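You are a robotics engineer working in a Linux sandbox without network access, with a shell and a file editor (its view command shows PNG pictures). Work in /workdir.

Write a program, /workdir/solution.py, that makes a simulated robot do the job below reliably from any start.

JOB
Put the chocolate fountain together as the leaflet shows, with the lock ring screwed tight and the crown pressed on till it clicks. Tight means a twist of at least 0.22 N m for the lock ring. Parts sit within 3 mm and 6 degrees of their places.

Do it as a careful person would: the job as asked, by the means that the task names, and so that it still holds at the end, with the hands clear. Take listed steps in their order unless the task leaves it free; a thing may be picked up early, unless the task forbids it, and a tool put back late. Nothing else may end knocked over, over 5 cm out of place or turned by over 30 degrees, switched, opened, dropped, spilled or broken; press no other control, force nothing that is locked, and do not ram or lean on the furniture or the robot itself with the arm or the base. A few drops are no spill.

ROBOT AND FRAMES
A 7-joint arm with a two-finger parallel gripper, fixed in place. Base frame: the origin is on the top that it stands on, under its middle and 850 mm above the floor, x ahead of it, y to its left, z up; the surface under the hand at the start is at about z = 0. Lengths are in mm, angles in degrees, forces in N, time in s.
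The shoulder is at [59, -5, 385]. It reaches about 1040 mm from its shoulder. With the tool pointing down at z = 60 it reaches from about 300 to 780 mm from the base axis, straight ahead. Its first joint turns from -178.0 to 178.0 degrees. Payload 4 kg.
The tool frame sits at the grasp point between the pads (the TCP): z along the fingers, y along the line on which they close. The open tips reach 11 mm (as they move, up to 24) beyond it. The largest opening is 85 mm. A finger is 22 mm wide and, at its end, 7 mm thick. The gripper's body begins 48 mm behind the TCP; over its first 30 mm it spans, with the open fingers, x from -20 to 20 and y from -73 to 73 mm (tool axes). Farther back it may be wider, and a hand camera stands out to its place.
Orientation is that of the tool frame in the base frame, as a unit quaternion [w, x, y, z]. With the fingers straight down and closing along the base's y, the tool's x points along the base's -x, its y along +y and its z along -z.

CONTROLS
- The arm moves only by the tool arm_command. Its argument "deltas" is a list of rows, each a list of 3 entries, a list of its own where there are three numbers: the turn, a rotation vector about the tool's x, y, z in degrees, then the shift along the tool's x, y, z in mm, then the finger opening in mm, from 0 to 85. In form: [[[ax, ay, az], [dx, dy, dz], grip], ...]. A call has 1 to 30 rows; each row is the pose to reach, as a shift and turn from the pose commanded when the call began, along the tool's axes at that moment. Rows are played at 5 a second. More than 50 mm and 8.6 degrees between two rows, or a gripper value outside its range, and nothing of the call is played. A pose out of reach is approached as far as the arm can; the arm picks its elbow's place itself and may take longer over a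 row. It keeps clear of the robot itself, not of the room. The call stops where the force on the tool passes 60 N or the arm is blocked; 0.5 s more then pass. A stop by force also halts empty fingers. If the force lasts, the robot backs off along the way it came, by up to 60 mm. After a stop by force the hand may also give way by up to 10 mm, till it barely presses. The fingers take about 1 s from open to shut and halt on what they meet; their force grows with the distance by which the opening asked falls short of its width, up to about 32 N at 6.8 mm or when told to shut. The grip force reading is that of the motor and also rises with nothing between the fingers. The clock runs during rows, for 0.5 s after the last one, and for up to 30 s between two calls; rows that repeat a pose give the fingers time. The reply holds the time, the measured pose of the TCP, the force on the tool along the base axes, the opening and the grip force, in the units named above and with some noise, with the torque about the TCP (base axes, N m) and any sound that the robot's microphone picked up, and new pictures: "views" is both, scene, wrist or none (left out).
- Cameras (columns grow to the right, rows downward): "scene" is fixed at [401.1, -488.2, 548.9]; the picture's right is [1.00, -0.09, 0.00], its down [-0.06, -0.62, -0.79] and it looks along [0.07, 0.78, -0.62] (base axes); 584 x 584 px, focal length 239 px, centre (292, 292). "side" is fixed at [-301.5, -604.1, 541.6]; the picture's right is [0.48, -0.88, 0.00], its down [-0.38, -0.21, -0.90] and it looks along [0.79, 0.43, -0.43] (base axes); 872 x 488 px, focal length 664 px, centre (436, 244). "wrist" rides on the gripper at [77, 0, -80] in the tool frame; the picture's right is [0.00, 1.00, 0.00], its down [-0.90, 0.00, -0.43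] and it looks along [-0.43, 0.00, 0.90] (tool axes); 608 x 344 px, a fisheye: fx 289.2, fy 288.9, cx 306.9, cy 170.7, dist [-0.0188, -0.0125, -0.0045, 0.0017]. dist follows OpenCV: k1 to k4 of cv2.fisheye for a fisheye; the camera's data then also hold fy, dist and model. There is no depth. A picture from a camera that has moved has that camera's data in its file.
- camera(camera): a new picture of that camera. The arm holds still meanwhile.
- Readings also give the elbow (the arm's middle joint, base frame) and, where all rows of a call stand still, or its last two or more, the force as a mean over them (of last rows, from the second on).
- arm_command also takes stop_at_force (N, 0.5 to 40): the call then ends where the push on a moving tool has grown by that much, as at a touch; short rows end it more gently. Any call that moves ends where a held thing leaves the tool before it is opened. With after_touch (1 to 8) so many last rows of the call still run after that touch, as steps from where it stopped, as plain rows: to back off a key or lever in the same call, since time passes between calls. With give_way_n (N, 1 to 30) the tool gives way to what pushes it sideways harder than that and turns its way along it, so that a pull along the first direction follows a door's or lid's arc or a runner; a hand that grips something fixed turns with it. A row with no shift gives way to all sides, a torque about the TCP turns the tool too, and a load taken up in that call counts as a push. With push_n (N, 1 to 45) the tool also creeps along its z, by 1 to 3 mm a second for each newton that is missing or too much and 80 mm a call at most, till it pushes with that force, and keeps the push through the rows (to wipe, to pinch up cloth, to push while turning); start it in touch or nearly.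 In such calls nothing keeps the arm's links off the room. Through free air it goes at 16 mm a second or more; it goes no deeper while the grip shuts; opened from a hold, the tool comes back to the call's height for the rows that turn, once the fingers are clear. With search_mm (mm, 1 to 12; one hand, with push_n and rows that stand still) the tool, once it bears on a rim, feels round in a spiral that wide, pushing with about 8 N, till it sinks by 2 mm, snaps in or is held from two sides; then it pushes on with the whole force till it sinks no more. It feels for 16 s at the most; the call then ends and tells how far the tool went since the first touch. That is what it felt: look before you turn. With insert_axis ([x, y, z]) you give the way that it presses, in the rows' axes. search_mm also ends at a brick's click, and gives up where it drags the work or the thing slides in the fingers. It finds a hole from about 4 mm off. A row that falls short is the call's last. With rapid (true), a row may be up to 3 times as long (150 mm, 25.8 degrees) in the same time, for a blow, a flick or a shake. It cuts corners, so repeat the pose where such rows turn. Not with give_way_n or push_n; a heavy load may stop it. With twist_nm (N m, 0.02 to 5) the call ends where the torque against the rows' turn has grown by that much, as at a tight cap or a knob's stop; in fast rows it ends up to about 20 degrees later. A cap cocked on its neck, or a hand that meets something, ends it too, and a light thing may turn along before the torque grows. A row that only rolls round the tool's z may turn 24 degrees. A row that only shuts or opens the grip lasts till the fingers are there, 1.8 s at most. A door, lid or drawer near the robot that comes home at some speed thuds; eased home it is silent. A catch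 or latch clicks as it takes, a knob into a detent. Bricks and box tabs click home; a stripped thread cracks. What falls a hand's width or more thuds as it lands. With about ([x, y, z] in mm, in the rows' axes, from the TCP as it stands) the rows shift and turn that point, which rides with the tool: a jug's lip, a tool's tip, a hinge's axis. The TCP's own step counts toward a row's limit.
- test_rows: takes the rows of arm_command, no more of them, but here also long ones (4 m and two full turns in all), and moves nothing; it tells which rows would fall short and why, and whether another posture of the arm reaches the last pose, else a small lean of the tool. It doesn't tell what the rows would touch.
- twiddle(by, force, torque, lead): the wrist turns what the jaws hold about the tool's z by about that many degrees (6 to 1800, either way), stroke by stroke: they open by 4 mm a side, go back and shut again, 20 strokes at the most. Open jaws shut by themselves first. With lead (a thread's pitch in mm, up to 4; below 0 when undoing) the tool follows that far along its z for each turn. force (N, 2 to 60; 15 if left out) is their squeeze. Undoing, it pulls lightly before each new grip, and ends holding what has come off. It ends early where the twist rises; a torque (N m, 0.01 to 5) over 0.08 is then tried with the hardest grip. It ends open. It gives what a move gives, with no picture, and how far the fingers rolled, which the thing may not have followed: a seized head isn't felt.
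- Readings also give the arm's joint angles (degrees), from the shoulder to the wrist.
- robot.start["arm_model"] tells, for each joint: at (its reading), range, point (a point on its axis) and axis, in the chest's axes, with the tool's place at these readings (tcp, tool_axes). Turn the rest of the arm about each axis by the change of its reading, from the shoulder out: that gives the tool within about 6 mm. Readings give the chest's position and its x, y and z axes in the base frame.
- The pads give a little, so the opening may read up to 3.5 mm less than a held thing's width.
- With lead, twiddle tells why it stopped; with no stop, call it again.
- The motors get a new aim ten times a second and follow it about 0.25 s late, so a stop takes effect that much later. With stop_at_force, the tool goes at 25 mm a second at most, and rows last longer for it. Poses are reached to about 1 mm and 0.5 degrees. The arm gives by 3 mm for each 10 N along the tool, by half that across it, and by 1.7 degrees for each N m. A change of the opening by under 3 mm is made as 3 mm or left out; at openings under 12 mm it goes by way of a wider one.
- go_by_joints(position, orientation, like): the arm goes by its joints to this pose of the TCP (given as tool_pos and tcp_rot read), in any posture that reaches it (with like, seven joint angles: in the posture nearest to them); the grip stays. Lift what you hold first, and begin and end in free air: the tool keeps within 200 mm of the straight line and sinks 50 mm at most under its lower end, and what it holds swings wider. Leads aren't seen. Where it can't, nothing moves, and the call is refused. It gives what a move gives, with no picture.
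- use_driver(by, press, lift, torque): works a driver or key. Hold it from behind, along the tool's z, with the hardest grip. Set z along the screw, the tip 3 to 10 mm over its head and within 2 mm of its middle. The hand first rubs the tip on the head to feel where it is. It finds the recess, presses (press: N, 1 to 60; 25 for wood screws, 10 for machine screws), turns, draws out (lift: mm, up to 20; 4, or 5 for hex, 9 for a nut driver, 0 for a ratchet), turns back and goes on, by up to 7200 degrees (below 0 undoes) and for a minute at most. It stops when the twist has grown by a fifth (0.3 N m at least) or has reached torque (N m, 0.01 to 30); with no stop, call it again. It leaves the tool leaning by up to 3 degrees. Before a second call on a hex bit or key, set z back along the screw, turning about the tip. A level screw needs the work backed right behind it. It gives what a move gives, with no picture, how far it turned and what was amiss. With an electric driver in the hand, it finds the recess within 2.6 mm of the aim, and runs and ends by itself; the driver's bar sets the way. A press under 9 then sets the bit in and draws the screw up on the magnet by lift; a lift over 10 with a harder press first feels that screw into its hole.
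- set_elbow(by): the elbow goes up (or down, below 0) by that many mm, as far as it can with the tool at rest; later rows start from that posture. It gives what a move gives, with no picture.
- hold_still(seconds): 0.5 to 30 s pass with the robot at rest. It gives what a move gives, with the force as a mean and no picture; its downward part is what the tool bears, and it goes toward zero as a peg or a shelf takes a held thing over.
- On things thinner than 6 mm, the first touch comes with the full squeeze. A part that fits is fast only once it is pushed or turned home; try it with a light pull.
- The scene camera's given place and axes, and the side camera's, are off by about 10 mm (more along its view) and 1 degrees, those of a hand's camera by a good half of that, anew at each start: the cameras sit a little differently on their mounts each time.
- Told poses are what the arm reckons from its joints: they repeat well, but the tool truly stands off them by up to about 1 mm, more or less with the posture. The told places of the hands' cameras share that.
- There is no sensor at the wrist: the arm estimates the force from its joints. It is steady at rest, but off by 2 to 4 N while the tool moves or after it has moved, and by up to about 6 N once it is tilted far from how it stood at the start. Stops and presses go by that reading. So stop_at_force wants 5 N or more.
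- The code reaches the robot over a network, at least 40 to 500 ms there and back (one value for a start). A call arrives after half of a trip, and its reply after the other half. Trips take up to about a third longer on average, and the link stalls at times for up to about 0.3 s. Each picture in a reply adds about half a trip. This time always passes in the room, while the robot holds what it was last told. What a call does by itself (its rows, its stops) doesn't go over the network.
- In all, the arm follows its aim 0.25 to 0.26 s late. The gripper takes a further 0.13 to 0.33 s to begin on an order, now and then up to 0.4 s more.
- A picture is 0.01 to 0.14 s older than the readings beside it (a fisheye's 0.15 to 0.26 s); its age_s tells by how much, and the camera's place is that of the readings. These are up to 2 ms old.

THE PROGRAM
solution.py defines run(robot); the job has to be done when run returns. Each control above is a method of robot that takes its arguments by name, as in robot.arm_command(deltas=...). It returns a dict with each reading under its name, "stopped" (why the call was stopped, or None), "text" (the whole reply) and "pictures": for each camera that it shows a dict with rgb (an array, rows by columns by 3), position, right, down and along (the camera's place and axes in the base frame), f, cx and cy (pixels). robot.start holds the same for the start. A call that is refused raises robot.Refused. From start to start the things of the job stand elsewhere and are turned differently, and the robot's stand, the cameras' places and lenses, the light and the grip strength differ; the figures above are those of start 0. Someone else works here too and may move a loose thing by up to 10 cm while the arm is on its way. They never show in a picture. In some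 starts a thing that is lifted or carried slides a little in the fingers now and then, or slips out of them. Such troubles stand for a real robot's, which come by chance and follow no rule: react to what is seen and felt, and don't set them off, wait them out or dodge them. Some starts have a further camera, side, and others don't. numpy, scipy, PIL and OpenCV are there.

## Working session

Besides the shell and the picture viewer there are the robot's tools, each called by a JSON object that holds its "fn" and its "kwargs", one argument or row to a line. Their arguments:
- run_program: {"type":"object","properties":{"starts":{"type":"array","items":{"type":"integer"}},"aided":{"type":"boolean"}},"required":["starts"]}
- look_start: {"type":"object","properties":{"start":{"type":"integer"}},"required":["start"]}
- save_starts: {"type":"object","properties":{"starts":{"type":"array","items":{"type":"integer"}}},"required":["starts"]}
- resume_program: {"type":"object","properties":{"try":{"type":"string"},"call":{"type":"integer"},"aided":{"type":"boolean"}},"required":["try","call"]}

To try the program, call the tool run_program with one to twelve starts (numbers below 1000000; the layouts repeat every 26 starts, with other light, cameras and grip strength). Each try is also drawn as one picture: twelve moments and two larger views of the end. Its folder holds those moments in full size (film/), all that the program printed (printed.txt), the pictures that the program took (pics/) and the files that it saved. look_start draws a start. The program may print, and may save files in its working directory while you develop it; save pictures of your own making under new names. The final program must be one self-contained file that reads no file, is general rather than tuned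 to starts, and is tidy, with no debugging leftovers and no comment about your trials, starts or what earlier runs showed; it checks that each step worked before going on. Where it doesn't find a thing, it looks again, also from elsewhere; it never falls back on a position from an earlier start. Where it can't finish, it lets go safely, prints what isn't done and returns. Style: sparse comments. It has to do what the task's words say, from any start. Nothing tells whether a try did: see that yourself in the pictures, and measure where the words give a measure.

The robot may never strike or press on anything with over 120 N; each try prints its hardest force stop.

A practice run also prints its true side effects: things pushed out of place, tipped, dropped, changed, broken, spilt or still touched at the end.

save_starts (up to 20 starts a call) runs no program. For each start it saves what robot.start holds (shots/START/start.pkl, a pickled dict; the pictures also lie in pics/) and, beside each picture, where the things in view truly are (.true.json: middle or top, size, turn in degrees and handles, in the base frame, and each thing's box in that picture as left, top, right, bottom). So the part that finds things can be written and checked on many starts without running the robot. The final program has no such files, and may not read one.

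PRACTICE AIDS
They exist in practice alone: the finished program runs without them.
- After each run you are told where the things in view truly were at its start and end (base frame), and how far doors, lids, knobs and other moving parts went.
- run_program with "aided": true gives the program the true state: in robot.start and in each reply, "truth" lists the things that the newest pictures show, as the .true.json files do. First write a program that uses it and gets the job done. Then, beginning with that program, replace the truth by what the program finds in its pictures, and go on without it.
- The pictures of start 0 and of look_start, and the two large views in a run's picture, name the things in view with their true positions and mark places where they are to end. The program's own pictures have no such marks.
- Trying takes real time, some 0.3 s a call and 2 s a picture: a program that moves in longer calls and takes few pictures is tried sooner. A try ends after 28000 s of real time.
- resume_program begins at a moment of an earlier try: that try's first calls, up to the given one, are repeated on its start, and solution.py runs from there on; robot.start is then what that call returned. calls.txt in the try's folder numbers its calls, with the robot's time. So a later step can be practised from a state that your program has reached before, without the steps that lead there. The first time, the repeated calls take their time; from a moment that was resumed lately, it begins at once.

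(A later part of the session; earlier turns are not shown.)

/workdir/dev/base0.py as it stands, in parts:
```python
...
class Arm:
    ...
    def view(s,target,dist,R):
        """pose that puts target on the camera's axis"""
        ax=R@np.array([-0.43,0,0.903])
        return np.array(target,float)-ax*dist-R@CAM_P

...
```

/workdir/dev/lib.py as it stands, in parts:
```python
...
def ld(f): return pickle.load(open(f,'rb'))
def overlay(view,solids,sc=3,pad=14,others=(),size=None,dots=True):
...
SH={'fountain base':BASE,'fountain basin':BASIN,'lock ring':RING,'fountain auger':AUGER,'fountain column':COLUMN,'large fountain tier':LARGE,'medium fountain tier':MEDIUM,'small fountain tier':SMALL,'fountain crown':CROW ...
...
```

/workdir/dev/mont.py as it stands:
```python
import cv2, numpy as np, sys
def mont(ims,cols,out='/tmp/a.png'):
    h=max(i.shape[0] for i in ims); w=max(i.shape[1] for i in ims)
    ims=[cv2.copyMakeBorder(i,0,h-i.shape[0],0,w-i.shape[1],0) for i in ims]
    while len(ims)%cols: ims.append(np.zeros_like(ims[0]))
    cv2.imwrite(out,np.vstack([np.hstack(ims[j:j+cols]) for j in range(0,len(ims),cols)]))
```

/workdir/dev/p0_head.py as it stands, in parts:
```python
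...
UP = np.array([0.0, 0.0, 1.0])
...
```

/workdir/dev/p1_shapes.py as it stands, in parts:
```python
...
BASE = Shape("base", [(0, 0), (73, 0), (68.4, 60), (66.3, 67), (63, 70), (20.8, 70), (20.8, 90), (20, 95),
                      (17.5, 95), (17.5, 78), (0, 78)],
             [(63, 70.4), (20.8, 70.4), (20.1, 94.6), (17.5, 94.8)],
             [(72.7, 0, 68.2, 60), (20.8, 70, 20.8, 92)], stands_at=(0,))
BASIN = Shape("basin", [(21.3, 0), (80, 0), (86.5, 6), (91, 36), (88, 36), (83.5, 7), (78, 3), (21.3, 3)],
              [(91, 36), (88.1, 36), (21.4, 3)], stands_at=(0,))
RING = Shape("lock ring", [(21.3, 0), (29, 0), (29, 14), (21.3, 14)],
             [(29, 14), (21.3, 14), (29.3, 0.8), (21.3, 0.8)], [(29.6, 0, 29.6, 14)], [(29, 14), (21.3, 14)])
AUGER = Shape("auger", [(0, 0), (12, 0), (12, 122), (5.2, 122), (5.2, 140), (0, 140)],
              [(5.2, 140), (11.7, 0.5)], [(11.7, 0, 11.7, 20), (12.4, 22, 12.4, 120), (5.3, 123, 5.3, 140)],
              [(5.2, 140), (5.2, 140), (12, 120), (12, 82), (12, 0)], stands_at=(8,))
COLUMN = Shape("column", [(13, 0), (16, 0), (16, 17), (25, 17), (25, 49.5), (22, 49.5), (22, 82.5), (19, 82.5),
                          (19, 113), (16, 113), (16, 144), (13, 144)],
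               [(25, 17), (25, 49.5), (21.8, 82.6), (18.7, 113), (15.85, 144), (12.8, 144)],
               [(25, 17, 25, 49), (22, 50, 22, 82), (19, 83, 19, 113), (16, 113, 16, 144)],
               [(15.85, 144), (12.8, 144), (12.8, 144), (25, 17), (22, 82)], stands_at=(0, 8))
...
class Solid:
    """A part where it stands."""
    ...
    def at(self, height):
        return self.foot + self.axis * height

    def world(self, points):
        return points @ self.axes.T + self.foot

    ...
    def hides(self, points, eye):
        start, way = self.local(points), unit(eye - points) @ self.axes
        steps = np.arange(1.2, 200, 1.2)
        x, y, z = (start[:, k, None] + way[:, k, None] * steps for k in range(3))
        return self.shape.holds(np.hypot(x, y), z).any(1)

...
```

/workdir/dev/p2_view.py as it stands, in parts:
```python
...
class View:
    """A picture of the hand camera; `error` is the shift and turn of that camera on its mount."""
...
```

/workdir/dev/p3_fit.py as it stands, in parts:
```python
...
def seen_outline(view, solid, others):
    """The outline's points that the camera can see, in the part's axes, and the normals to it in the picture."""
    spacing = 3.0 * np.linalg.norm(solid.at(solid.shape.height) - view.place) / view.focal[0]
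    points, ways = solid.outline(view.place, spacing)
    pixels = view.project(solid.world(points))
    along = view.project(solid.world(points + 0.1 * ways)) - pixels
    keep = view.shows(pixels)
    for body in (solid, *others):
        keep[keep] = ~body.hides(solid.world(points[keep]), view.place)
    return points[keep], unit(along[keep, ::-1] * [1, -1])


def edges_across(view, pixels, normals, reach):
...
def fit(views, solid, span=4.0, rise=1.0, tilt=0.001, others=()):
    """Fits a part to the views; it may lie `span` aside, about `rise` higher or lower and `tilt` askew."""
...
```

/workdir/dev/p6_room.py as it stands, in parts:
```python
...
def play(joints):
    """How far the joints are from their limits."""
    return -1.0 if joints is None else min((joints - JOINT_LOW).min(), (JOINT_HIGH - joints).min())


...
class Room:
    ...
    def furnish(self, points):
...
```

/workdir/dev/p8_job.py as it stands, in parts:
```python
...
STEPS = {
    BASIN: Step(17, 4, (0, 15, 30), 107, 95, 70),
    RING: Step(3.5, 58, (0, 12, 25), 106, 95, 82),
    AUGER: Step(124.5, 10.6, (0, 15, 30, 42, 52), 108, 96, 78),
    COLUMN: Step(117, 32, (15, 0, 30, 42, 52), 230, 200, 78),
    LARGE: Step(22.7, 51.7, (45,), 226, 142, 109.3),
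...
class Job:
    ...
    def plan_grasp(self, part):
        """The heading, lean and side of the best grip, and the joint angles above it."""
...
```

{"fn": "run_program", "kwargs": {
  "starts": [0],
  "aided": true
}}

```text
start 0: the program ran to its end; ended at 77 s after 68 calls; force stops 0; side effects: none; picture: runs/021_start0/film.png
truly, at the start (base frame, mm): fountain base middle [436.0, -216.0, 48.0], turned -3.0 degrees; fountain basin middle [244.0, -194.0, 18.0], turned 3.0 degrees; fountain auger middle [100.0, -263.0, 78.0], turned 0.0 degrees; fountain column middle [100.0, -173.0, 80.0], turned 0.0 degrees; large fountain tier middle [623.0, -203.0, 18.0], turned 5.0 degrees; medium fountain tier middle [796.0, -299.0, 16.0], turned 49.0 degrees; small fountain tier middle [712.0, 51.0, 14.0], turned 169.0 degrees; lock ring middle [533.0, -74.0, 8.0], turned -160.0 degrees; fountain crown middle [767.0, -184.0, 12.0], turned -83.0 degrees; fountain leaflet middle [392.0, 107.0, 133.0], turned 0.0 degrees
truly, at the end (base frame, mm): fountain base middle [436.0, -216.0, 48.0], turned -3.0 degrees; fountain basin middle [244.0, -194.0, 18.0], turned 3.0 degrees; fountain auger middle [100.0, -263.0, 78.0], turned 0.0 degrees; fountain column middle [100.0, -173.0, 80.0], turned 0.0 degrees; large fountain tier middle [623.0, -203.0, 18.0], turned 5.0 degrees; medium fountain tier middle [796.0, -299.0, 16.0], turned 49.0 degrees; small fountain tier middle [712.0, 51.0, 14.0], turned 169.0 degrees; lock ring middle [533.0, -74.0, 8.0], turned -160.0 degrees; fountain crown middle [767.0, -184.0, 12.0], turned -83.0 degrees; fountain leaflet middle [392.0, 107.0, 133.0], turned 0.0 degrees
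2, 0.3][0.22, 0.11, 0.27] [-0.1, 0.2, 0.3][0.22, 0.11, 0.27]
[ 0.3 -1.3  0. ] [-0.6, 0.3, 0.3][0.22, 0.11, 0.27] [-0.6, 0.4, 0.3][0.22, 0.11, 0.27] [-0.6, 0.4, 0.3][0.22, 0.11, 0.27]
[0.9 0.4 0. ] [-0.5, -0.1, 0.1][0.22, 0.11, 0.27] [-0.6, -0.2, 0.2][0.22, 0.11, 0.27] [-0.6, -0.2, 0.1][0.22, 0.11, 0.27]
[-0.5  0.6  0. ] [0.2, 0.2, 0.1][0.22, 0.11, 0.27] [0.2, 0.2, 0.2][0.22, 0.11, 0.27] [0.2, 0.2, 0.2][0.22, 0.11, 0.27]
[ 0.4  0.3 -3. ] [0.3, -0.3, -0.5][0.22, 0.11, 0.27] [0.3, -0.4, -0.2][0.22, 0.11, 0.27] [0.3, -0.4, -0.3][0.22, 0.11, 0.27]
[ 0.   0.5 -3. ] [0.4, 0.3, -0.2][0.18, 0.22, 0.11] [0.4, 0.2, 0.1][0.22, 0.11, 0.27] [0.4, 0.2, 0.0][0.22, 0.11, 0.27]
[-0.7 -0.2 -3. ] [0.5, -0.1, 0.5][0.22, 0.11, 0.27] [0.4, -0.0, 0.3][0.22, 0.11, 0.27] [0.4, -0.0, 0.3][0.22, 0.11, 0.27]
[-0.5  0.6 -3. ] [-0.1, -0.5, 0.0][0.18, 0.22, 0.11] [-0.0, -0.5, 0.2][0.22, 0.11, 0.27] [-0.1, -0.5, 0.1][0.22, 0.11, 0.27]
[ 0.  -0.3 -3. ] [-0.1, -0.2, -0.4][0.22, 0.11, 0.27] [-0.1, -0.3, -0.3][0.22, 0.11, 0.27] [-0.1, -0.3, -0.3][0.22, 0.11, 0.27]
[-0.8 -0.3 -3. ] [-0.4, -0.4, 0.4][0.18, 0.22, 0.11] [-0.2, -0.1, -0.7][0.22, 0.11, 0.27] [-0.2, -0.1, -0.5][0.22, 0.11, 0.27]
hop [0.0, 0.1, -0.6][0.0, -0.0, 0.02] [0.1, 0.1, -0.4][0.0, -0.0, 0.02] [0.1, 0.1, -0.5][0.0, -0.0, 0.02] [0.1, 0.1, -0.5][0.0, -0.0, 0.02]
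[ 0.  -0.3  0. ] [0.1, 0.4, -0.5][0.0, -0.0, 0.02] [0.1, 0.4, -0.5][0.0, -0.0, 0.02] [0.1, 0.4, -0.5][0.0, -0.0, 0.02]
[1.3 1.  0. ] [0.2, 0.3, 0.1][0.0, -0.0, 0.02] [0.1, 0.3, -0.2][0.0, -0.0, 0.02] [0.2, 0.3, -0.1][0.0, -0.0, 0.02]
[-2.7 -1.9  0. ] [-0.1, 0.1, 0.5][0.03, -0.11, 0.02] [0.0, 0.2, 0.3][0.0, -0.0, 0.02] [0.0, 0.2, 0.3][0.0, -0.0, 0.02]
[-0.2 -0.4  0. ] [0.2, 0.6, 0.4][0.0, -0.0, 0.02] [-0.0, -0.3, 0.5][0.0, -0.0, 0.02] [0.1, -0.3, 0.5][0.0, -0.0, 0.02]
[ 0.2  0.2 -3. ] [0.3, 0.7, 0.0][0.0, -0.0, 0.02] [0.3, 0.7, 0.3][0.0, -0.0, 0.02] [0.3, 0.7, 0.2][0.0, -0.0, 0.02]
[ 2.1 -1.1 -3. ] [0.2, 0.2, 0.3][0.0, -0.0, 0.02] [0.2, 0.3, 0.4][0.0, -0.0, 0.02] [0.2, 0.3, 0.4][0.0, -0.0, 0.02]
[-0.4  2.  -3. ] [-0.2, -0.5, 0.2][0.0, -0.0, 0.02] [-0.1, -0.6, 0.4][0.0, -0.0, 0.02] [-0.1, -0.6, 0.3][0.0, -0.0, 0.02]
[ 0.6  0.7 -3. ] [-0.0, -0.1, 0.1][0.0, -0.0, 0.02] [-0.0, -0.1, 0.3][0.0, -0.0, 0.02] [-0.0, -0.1, 0.3][0.0, -0.0, 0.02]
[-0.5 -1.6 -3. ] [-0.3, -0.1, 0.3][0.03, -0.11, 0.02] [-0.2, 0.2, 0.2][0.0, -0.0, 0.02] [-0.2, 0.2, 0.3][0.0, -0.0, 0.02]
[ 0.2  0.1 -3. ] [-0.2, 0.2, 0.4][0.0, -0.0, 0.02] [-0.1, 0.2, 0.6][0.0, -0.0, 0.02] [-0.1, 0.2, 0.5][0.0, -0.0, 0.02]
```

```bash
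cd /workdir/dev; python3 - <<'E'
import re
s=open('p3_fit.py').read()
s=s.replace("""        keep[keep] = ~body.hides(solid.world(points[keep]), view.place)
    return""","""        keep[keep] = ~body.hides(solid.world(points[keep]), view.place)
    keep = np.flatnonzero(keep)
    keep = keep[np.unique(pixels[keep] // 2.2, axis=0, return_index=True)[1]]
    return""")
open('p3_fit.py','w').write(s)
s=open('p1_shapes.py').read()
s=s.replace("[(25, 17), (25, 49.5), (21.8, 82.6), (18.7, 113), (15.85, 144), (12.8, 144)],","[(15.85, 144), (12.8, 144), (12.8, 0), (25, 17), (25, 49.5), (21.8, 82.6), (18.7, 113)],")
open('p1_shapes.py','w').write(s)
E
cd /workdir; cat > /tmp/t.py <<'E'
exec(open('/workdir/dev/lib.py').read())
V=ld('runs/020_start0/views.pkl')
ims=[]
for i in (30,31,32,33,35):
    v=View(V[i]['reading'],V[i]['error'])
    n,f,a,s=V[i]['fits'][0]
    stack=[Solid([x for x in SH.values() if x.name==n][0],f_,a_) for n,f_,a_ in V[i]['stack']]
    print(i,[(t['centre'],t['foot_top_z'],t['tilt']) for t in V[i]['reading']['truth'] if 'column' in t['name']])
    best=None
    for slide in (0,4,8,12,16,-4):
        t=time.time(); F=fit([v],Solid(COLUMN,f-UP*slide),5,1.5,1.5,stack)
        print('  ',slide,F.solid.foot,F.solid.at(72),F.solid.axis[:2]*57.3,round(F.support,2),F.count,round(time.time()-t,2))
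        if best is None or F.support>best.support: best=F
    ims.append(overlay(v,[best.solid],size=400,pad=20))
mont(ims,3)
E
python3 /tmp/t.py
```

```text
30 [([436.0, -210.0, 289.0], [217.0, 361.0], 0)]
   0 [ 435.59 -210.52  228.19] [ 434.85 -210.54  300.18] [-0.59 -0.01] 0.59 182 0.02
   4 [ 435.48 -210.67  226.  ] [ 434.88 -210.81  298.  ] [-0.47 -0.11] 0.6 181 0.02
   8 [ 434.77 -210.76  222.07] [ 434.75 -210.72  294.07] [-0.02  0.03] 0.51 166 0.02
   12 [ 434.36 -209.92  216.6 ] [ 434.82 -210.01  288.6 ] [ 0.37 -0.07] 0.64 172 0.02
   16 [ 434.47 -209.58  215.03] [ 434.87 -209.92  287.03] [ 0.31 -0.27] 0.62 177 0.02
   -4 [ 435.64 -210.39  232.32] [ 435.1  -210.09  304.32] [-0.43  0.24] 0.55 172 0.02
31 [([437.0, -210.0, 291.0], [218.0, 363.0], 1)]
   0 [ 437.1  -209.77  230.27] [ 436.93 -209.32  302.27] [-0.13  0.36] 0.54 155 0.02
   4 [ 437.14 -209.64  227.86] [ 437.11 -209.4   299.86] [-0.02  0.19] 0.51 153 0.02
   8 [ 437.28 -209.66  221.2 ] [ 436.86 -210.12  293.2 ] [-0.34 -0.36] 0.62 168 0.02
   12 [ 437.28 -209.63  218.4 ] [ 436.66 -210.16  290.4 ] [-0.5  -0.42] 0.64 168 0.02
   16 [ 437.26 -209.61  216.76] [ 436.59 -210.18  288.76] [-0.53 -0.45] 0.63 170 0.02
   -4 [ 436.94 -210.13  232.57] [ 436.23 -210.91  304.56] [-0.56 -0.62] 0.54 167 0.02
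32 [([438.0, -209.0, 296.0], [223.0, 370.0], 3)]
   0 [ 442.84 -205.69  231.04] [ 442.66 -205.02  303.04] [-0.14  0.53] 0.4 148 0.02
   4 [ 441.18 -206.35  226.12] [ 441.22 -206.22  298.12] [0.03 0.11] 0.51 151 0.02
   8 [ 440.71 -205.    223.38] [ 440.74 -205.66  295.37] [ 0.03 -0.52] 0.51 163 0.02
   12 [ 440.82 -204.99  218.93] [ 441.01 -205.42  290.93] [ 0.15 -0.34] 0.42 158 0.02
   16 [ 437.79 -209.74  214.26] [ 438.75 -208.53  286.25] [0.76 0.96] 0.47 158 0.02
   -4 [ 441.3  -204.11  235.04] [ 441.69 -204.41  307.04] [ 0.31 -0.24] 0.51 145 0.02
33 [([433.0, -214.0, 296.0], [222.0, 370.0], 3)]
   0 [ 435.58 -211.76  229.35] [ 435.3  -211.38  301.35] [-0.22  0.3 ] 0.45 162 0.02
   4 [ 438.07 -211.47  224.01] [ 436.96 -211.11  296.  ] [-0.88  0.28] 0.53 163 0.02
   8 [ 434.83 -209.66  222.57] [ 435.34 -210.28  294.57] [ 0.4 -0.5] 0.53 156 0.02
   12 [ 435.54 -209.52  217.88] [ 435.94 -210.05  289.88] [ 0.32 -0.42] 0.43 164 0.02
   16 [ 436.37 -209.83  212.72] [ 436.55 -209.7   284.72] [0.14 0.1 ] 0.39 156 0.02
   -4 [ 435.45 -211.76  233.87] [ 435.09 -211.63  305.87] [-0.29  0.1 ] 0.42 161 0.02
35 [([434.0, -214.0, 296.0], [222.0, 370.0], 3)]
   0 [ 435.93 -212.05  230.14] [ 435.69 -211.92  302.14] [-0.19  0.11] 0.47 157 0.02
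   4 [ 438.02 -212.53  224.68] [ 437.17 -212.01  296.67] [-0.68  0.41] 0.51 159 0.02
   8 [ 438.07 -212.02  223.28] [ 437.15 -211.81  295.28] [-0.73  0.17] 0.51 163 0.02
   12 [ 437.46 -210.43  218.41] [ 437.1  -210.87  290.4 ] [-0.29 -0.35] 0.43 162 0.02
   16 [ 436.75 -209.91  213.67] [ 436.58 -210.03  285.67] [-0.13 -0.09] 0.4 165 0.02
   -4 [ 435.78 -212.28  232.82] [ 436.   -212.27  304.82] [0.18 0.01] 0.43 147 0.02
```

View /tmp/a.png

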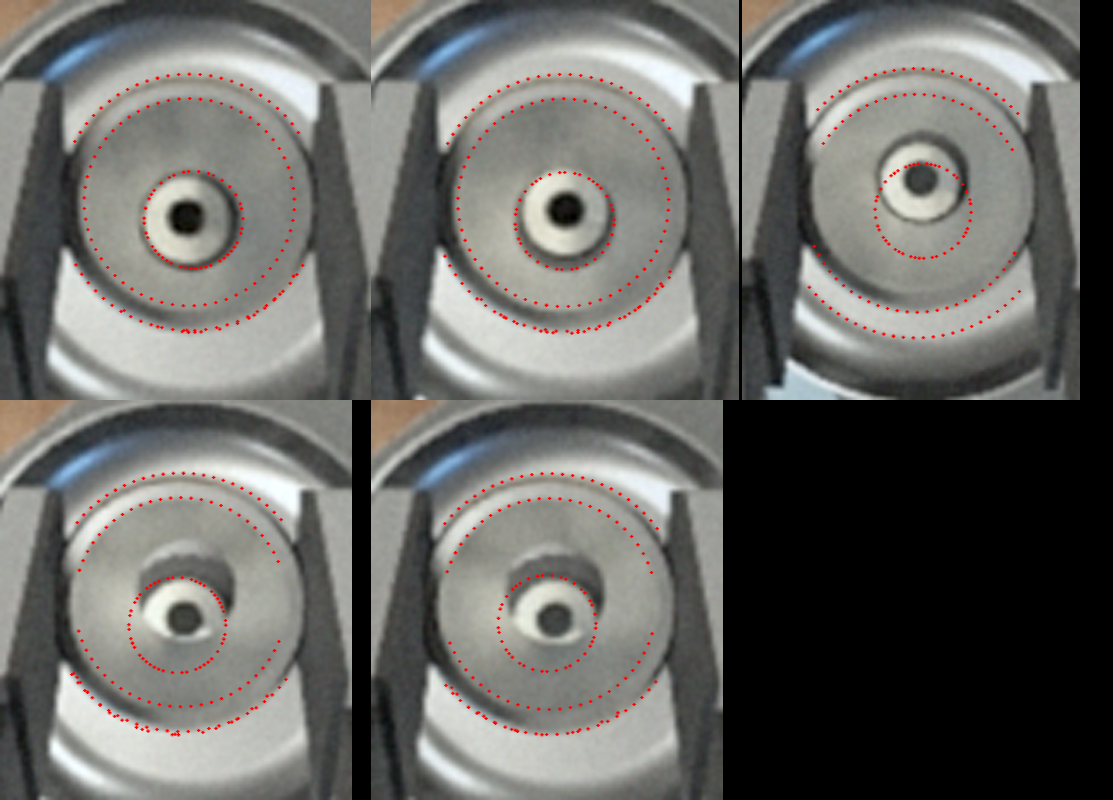

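```bash
cd /workdir; ls -la /tmp/*.pkl; cat > /tmp/t.py <<'E'
exec(open('/workdir/dev/lib.py').read())
R=ld('/tmp/rooms.pkl'); print(type(R), list(R)[:20] if isinstance(R,dict) else len(R)); k=list(R)[0]; print(R[k])
E
python3 /tmp/t.py 2>&1 | cut -c1-600 | head -30
```

```text
-rw-r--r-- 1 agent agent   1322 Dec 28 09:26 /tmp/cal.pkl
-rw-r--r-- 1 agent agent 137712 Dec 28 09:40 /tmp/rooms.pkl
<class 'dict'> [0, 1, 2, 3, 4, 5, 6, 7, 8, 9, 10, 11, 12, 13, 14]
({'base': array([ 435.02, -210.48,    0.56]), 'large tier': array([ 621.6 , -201.41,    1.39]), 'basin': array([ 243.15, -192.19,    0.52]), 'medium tier': array([ 796.11, -297.99,    0.96]), 'crown': array([ 766.49, -183.65,    0.91]), 'auger': array([  99.16, -261.19,    7.76]), 'column': array([  98.99, -171.23,    7.01]), 'lock ring': array([531.96, -73.17,   0.53]), 'small tier': array([707.4 ,  52.5 ,   0.96])}, array([[ 767.03, -163.3 ,   17.4 ],
       [ 205.7 ,    9.18,   15.43],
       [ 774.43, -191.52,   12.97],
       ...,
       [ 782.55, -177.33,   17.98],
       [ 777.44, -182.05,   28.12],
       [ 796.98, -319.64,   27.04]], shape=(417, 3)))
```

```bash
cd /workdir; cat >> dev/lib.py <<'E'
BYNAME={s.name:s for s in SH.values()}
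class FakeRobot:
    def __init__(s,st): s.start=ld(f'/workdir/shots/{st}/start.pkl')
def job_of(st):
    P,pts=ld('/tmp/rooms.pkl')[st]
    j=Job(FakeRobot(st)); j.parts.update({BYNAME[n]:Solid(BYNAME[n],f) for n,f in P.items()}); j.room.furnish(pts); return j
E
cat > /tmp/t.py <<'E'
exec(open('/workdir/dev/lib.py').read())
for st in range(15):
    j=job_of(st); out=[]
    for sh in (BASIN,RING):
        j.parts[sh]=Solid(sh,j.parts[BASE].at(STEPS[sh].seat)); j.built.append(sh)
    for sh in (AUGER,COLUMN):
        ok=[]
        for lean in (0,15,27,58,-15,-30,-45):
            STEPS[sh]=STEPS[sh]._replace(leans=(lean,))
            try:
                g,q=j.plan_grasp(j.parts[sh]); ok.append((lean,g[0],round(play(q))))
            except Trouble: pass
        print(st,sh.name,j.parts[sh].foot[:2].round(),ok)
        j.parts[sh]=Solid(sh,j.parts[BASE].at(STEPS[sh].seat)); j.built.append(sh)
E
time python3 /tmp/t.py
```

```text
0 auger [  99. -261.] [(15, 135, 19), (27, 165, 20), (58, 195, 19), (-15, 300, 20), (-30, 300, 32), (-45, 315, 39)]
0 column [  99. -171.] [(15, 135, 4), (27, 135, 13), (58, 180, 18), (-15, 315, 4), (-30, 315, 14), (-45, 315, 25)]
1 auger [ 100. -263.] [(15, 135, 19), (27, 165, 21), (58, 195, 19), (-15, 300, 21), (-30, 300, 33), (-45, 330, 36)]
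1 column [  99. -173.] [(15, 135, 4), (27, 135, 13), (58, 180, 19), (-15, 315, 4), (-30, 315, 15), (-45, 315, 25)]
2 auger [951. 114.] [(58, 330, 24), (-45, 210, 27)]
2 column [760. -96.] [(15, 345, 50), (27, 330, 65), (58, 15, 41), (-15, 240, 30), (-30, 105, 39), (-45, 195, 48)]
3 auger [950. 212.] [(58, 45, 26), (-45, 210, 24)]
3 column [666. -14.] [(15, 0, 55), (27, 30, 46), (58, 30, 27), (-15, 300, 36), (-30, 75, 32), (-45, 210, 33)]
4 auger [ 100. -263.] [(15, 135, 19), (27, 165, 21), (58, 195, 19), (-15, 300, 21), (-30, 300, 33), (-45, 315, 39)]
4 column [ 100. -173.] [(15, 135, 4), (27, 135, 13), (58, 180, 19), (-15, 315, 4), (-30, 315, 15), (-45, 315, 25)]
5 auger [  50. -262.] [(15, 120, 19), (27, 150, 21), (58, 180, 22), (-15, 285, 20), (-30, 315, 27), (-45, 315, 37)]
5 column [  50. -172.] [(15, 105, 5), (27, 120, 12), (58, 165, 18), (-15, 270, 5), (-30, 300, 14), (-45, 315, 21)]
6 auger [ 100. -261.] [(15, 135, 19), (27, 165, 20), (58, 195, 19), (-15, 300, 20), (-30, 300, 32), (-45, 315, 39)]
6 column [ 100. -172.] [(15, 135, 4), (27, 135, 13), (58, 180, 18), (-15, 315, 4), (-30, 315, 14), (-45, 315, 25)]
7 auger [ 100. -262.] [(15, 135, 19), (27, 165, 21), (58, 195, 19), (-15, 300, 20), (-30, 300, 33), (-45, 315, 39)]
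7 column [304. -39.] [(15, 195, 16), (27, 120, 21), (58, 75, 18), (-15, 345, 17), (-30, 330, 28), (-45, 15, 40)]
8 auger [ 100. -261.] [(15, 135, 19), (27, 165, 20), (58, 150, 17), (-15, 300, 20), (-30, 300, 32), (-45, 330, 36)]
8 column [ 100. -172.] [(15, 135, 4), (27, 135, 13), (58, 180, 18), (-15, 315, 4), (-30, 315, 15), (-45, 315, 25)]
9 auger [ 101. -263.] [(15, 135, 20), (27, 165, 21), (58, 180, 27), (-15, 300, 21), (-30, 315, 30), (-45, 315, 39)]
9 column [ 100. -173.] [(15, 135, 5), (27, 135, 13), (58, 180, 19), (-15, 315, 4), (-30, 315, 15), (-45, 315, 25)]
10 auger [ 101. -264.] [(15, 135, 20), (27, 165, 21), (58, 195, 20), (-15, 300, 21), (-30, 300, 33), (-45, 330, 36)]
10 column [ 100. -174.] [(15, 135, 5), (27, 135, 13), (58, 180, 19), (-15, 315, 4), (-30, 315, 15), (-45, 315, 25)]
11 auger [ 100. -263.] [(15, 135, 19), (27, 165, 21), (58, 195, 19), (-15, 300, 21), (-30, 315, 30), (-45, 315, 39)]
11 column [  99. -173.] [(15, 135, 4), (27, 135, 13), (58, 180, 19), (-15, 315, 4), (-30, 315, 15), (-45, 315, 25)]
12 auger [950. 112.] [(58, 330, 25), (-45, 210, 27)]
12 column [629. -75.] [(15, 345, 48), (27, 30, 42), (58, 30, 26), (-15, 330, 32), (-30, 285, 31), (-45, 225, 41)]
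13 auger [950. 213.] [(58, 345, 30), (-45, 180, 26)]
13 column [951. 123.] [(58, 45, 23), (-45, 210, 27)]
14 auger [ 100. -262.] [(15, 135, 19), (27, 165, 21), (58, 195, 19), (-15, 300, 20), (-30, 300, 33), (-45, 315, 39)]
14 column [ 100. -173.] [(15, 135, 4), (27, 135, 13), (58, 180, 19), (-15, 315, 4), (-30, 315, 15), (-45, 315, 25)]
real	0m30.415s
user	0m30.327s
sys	0m0.236s
```

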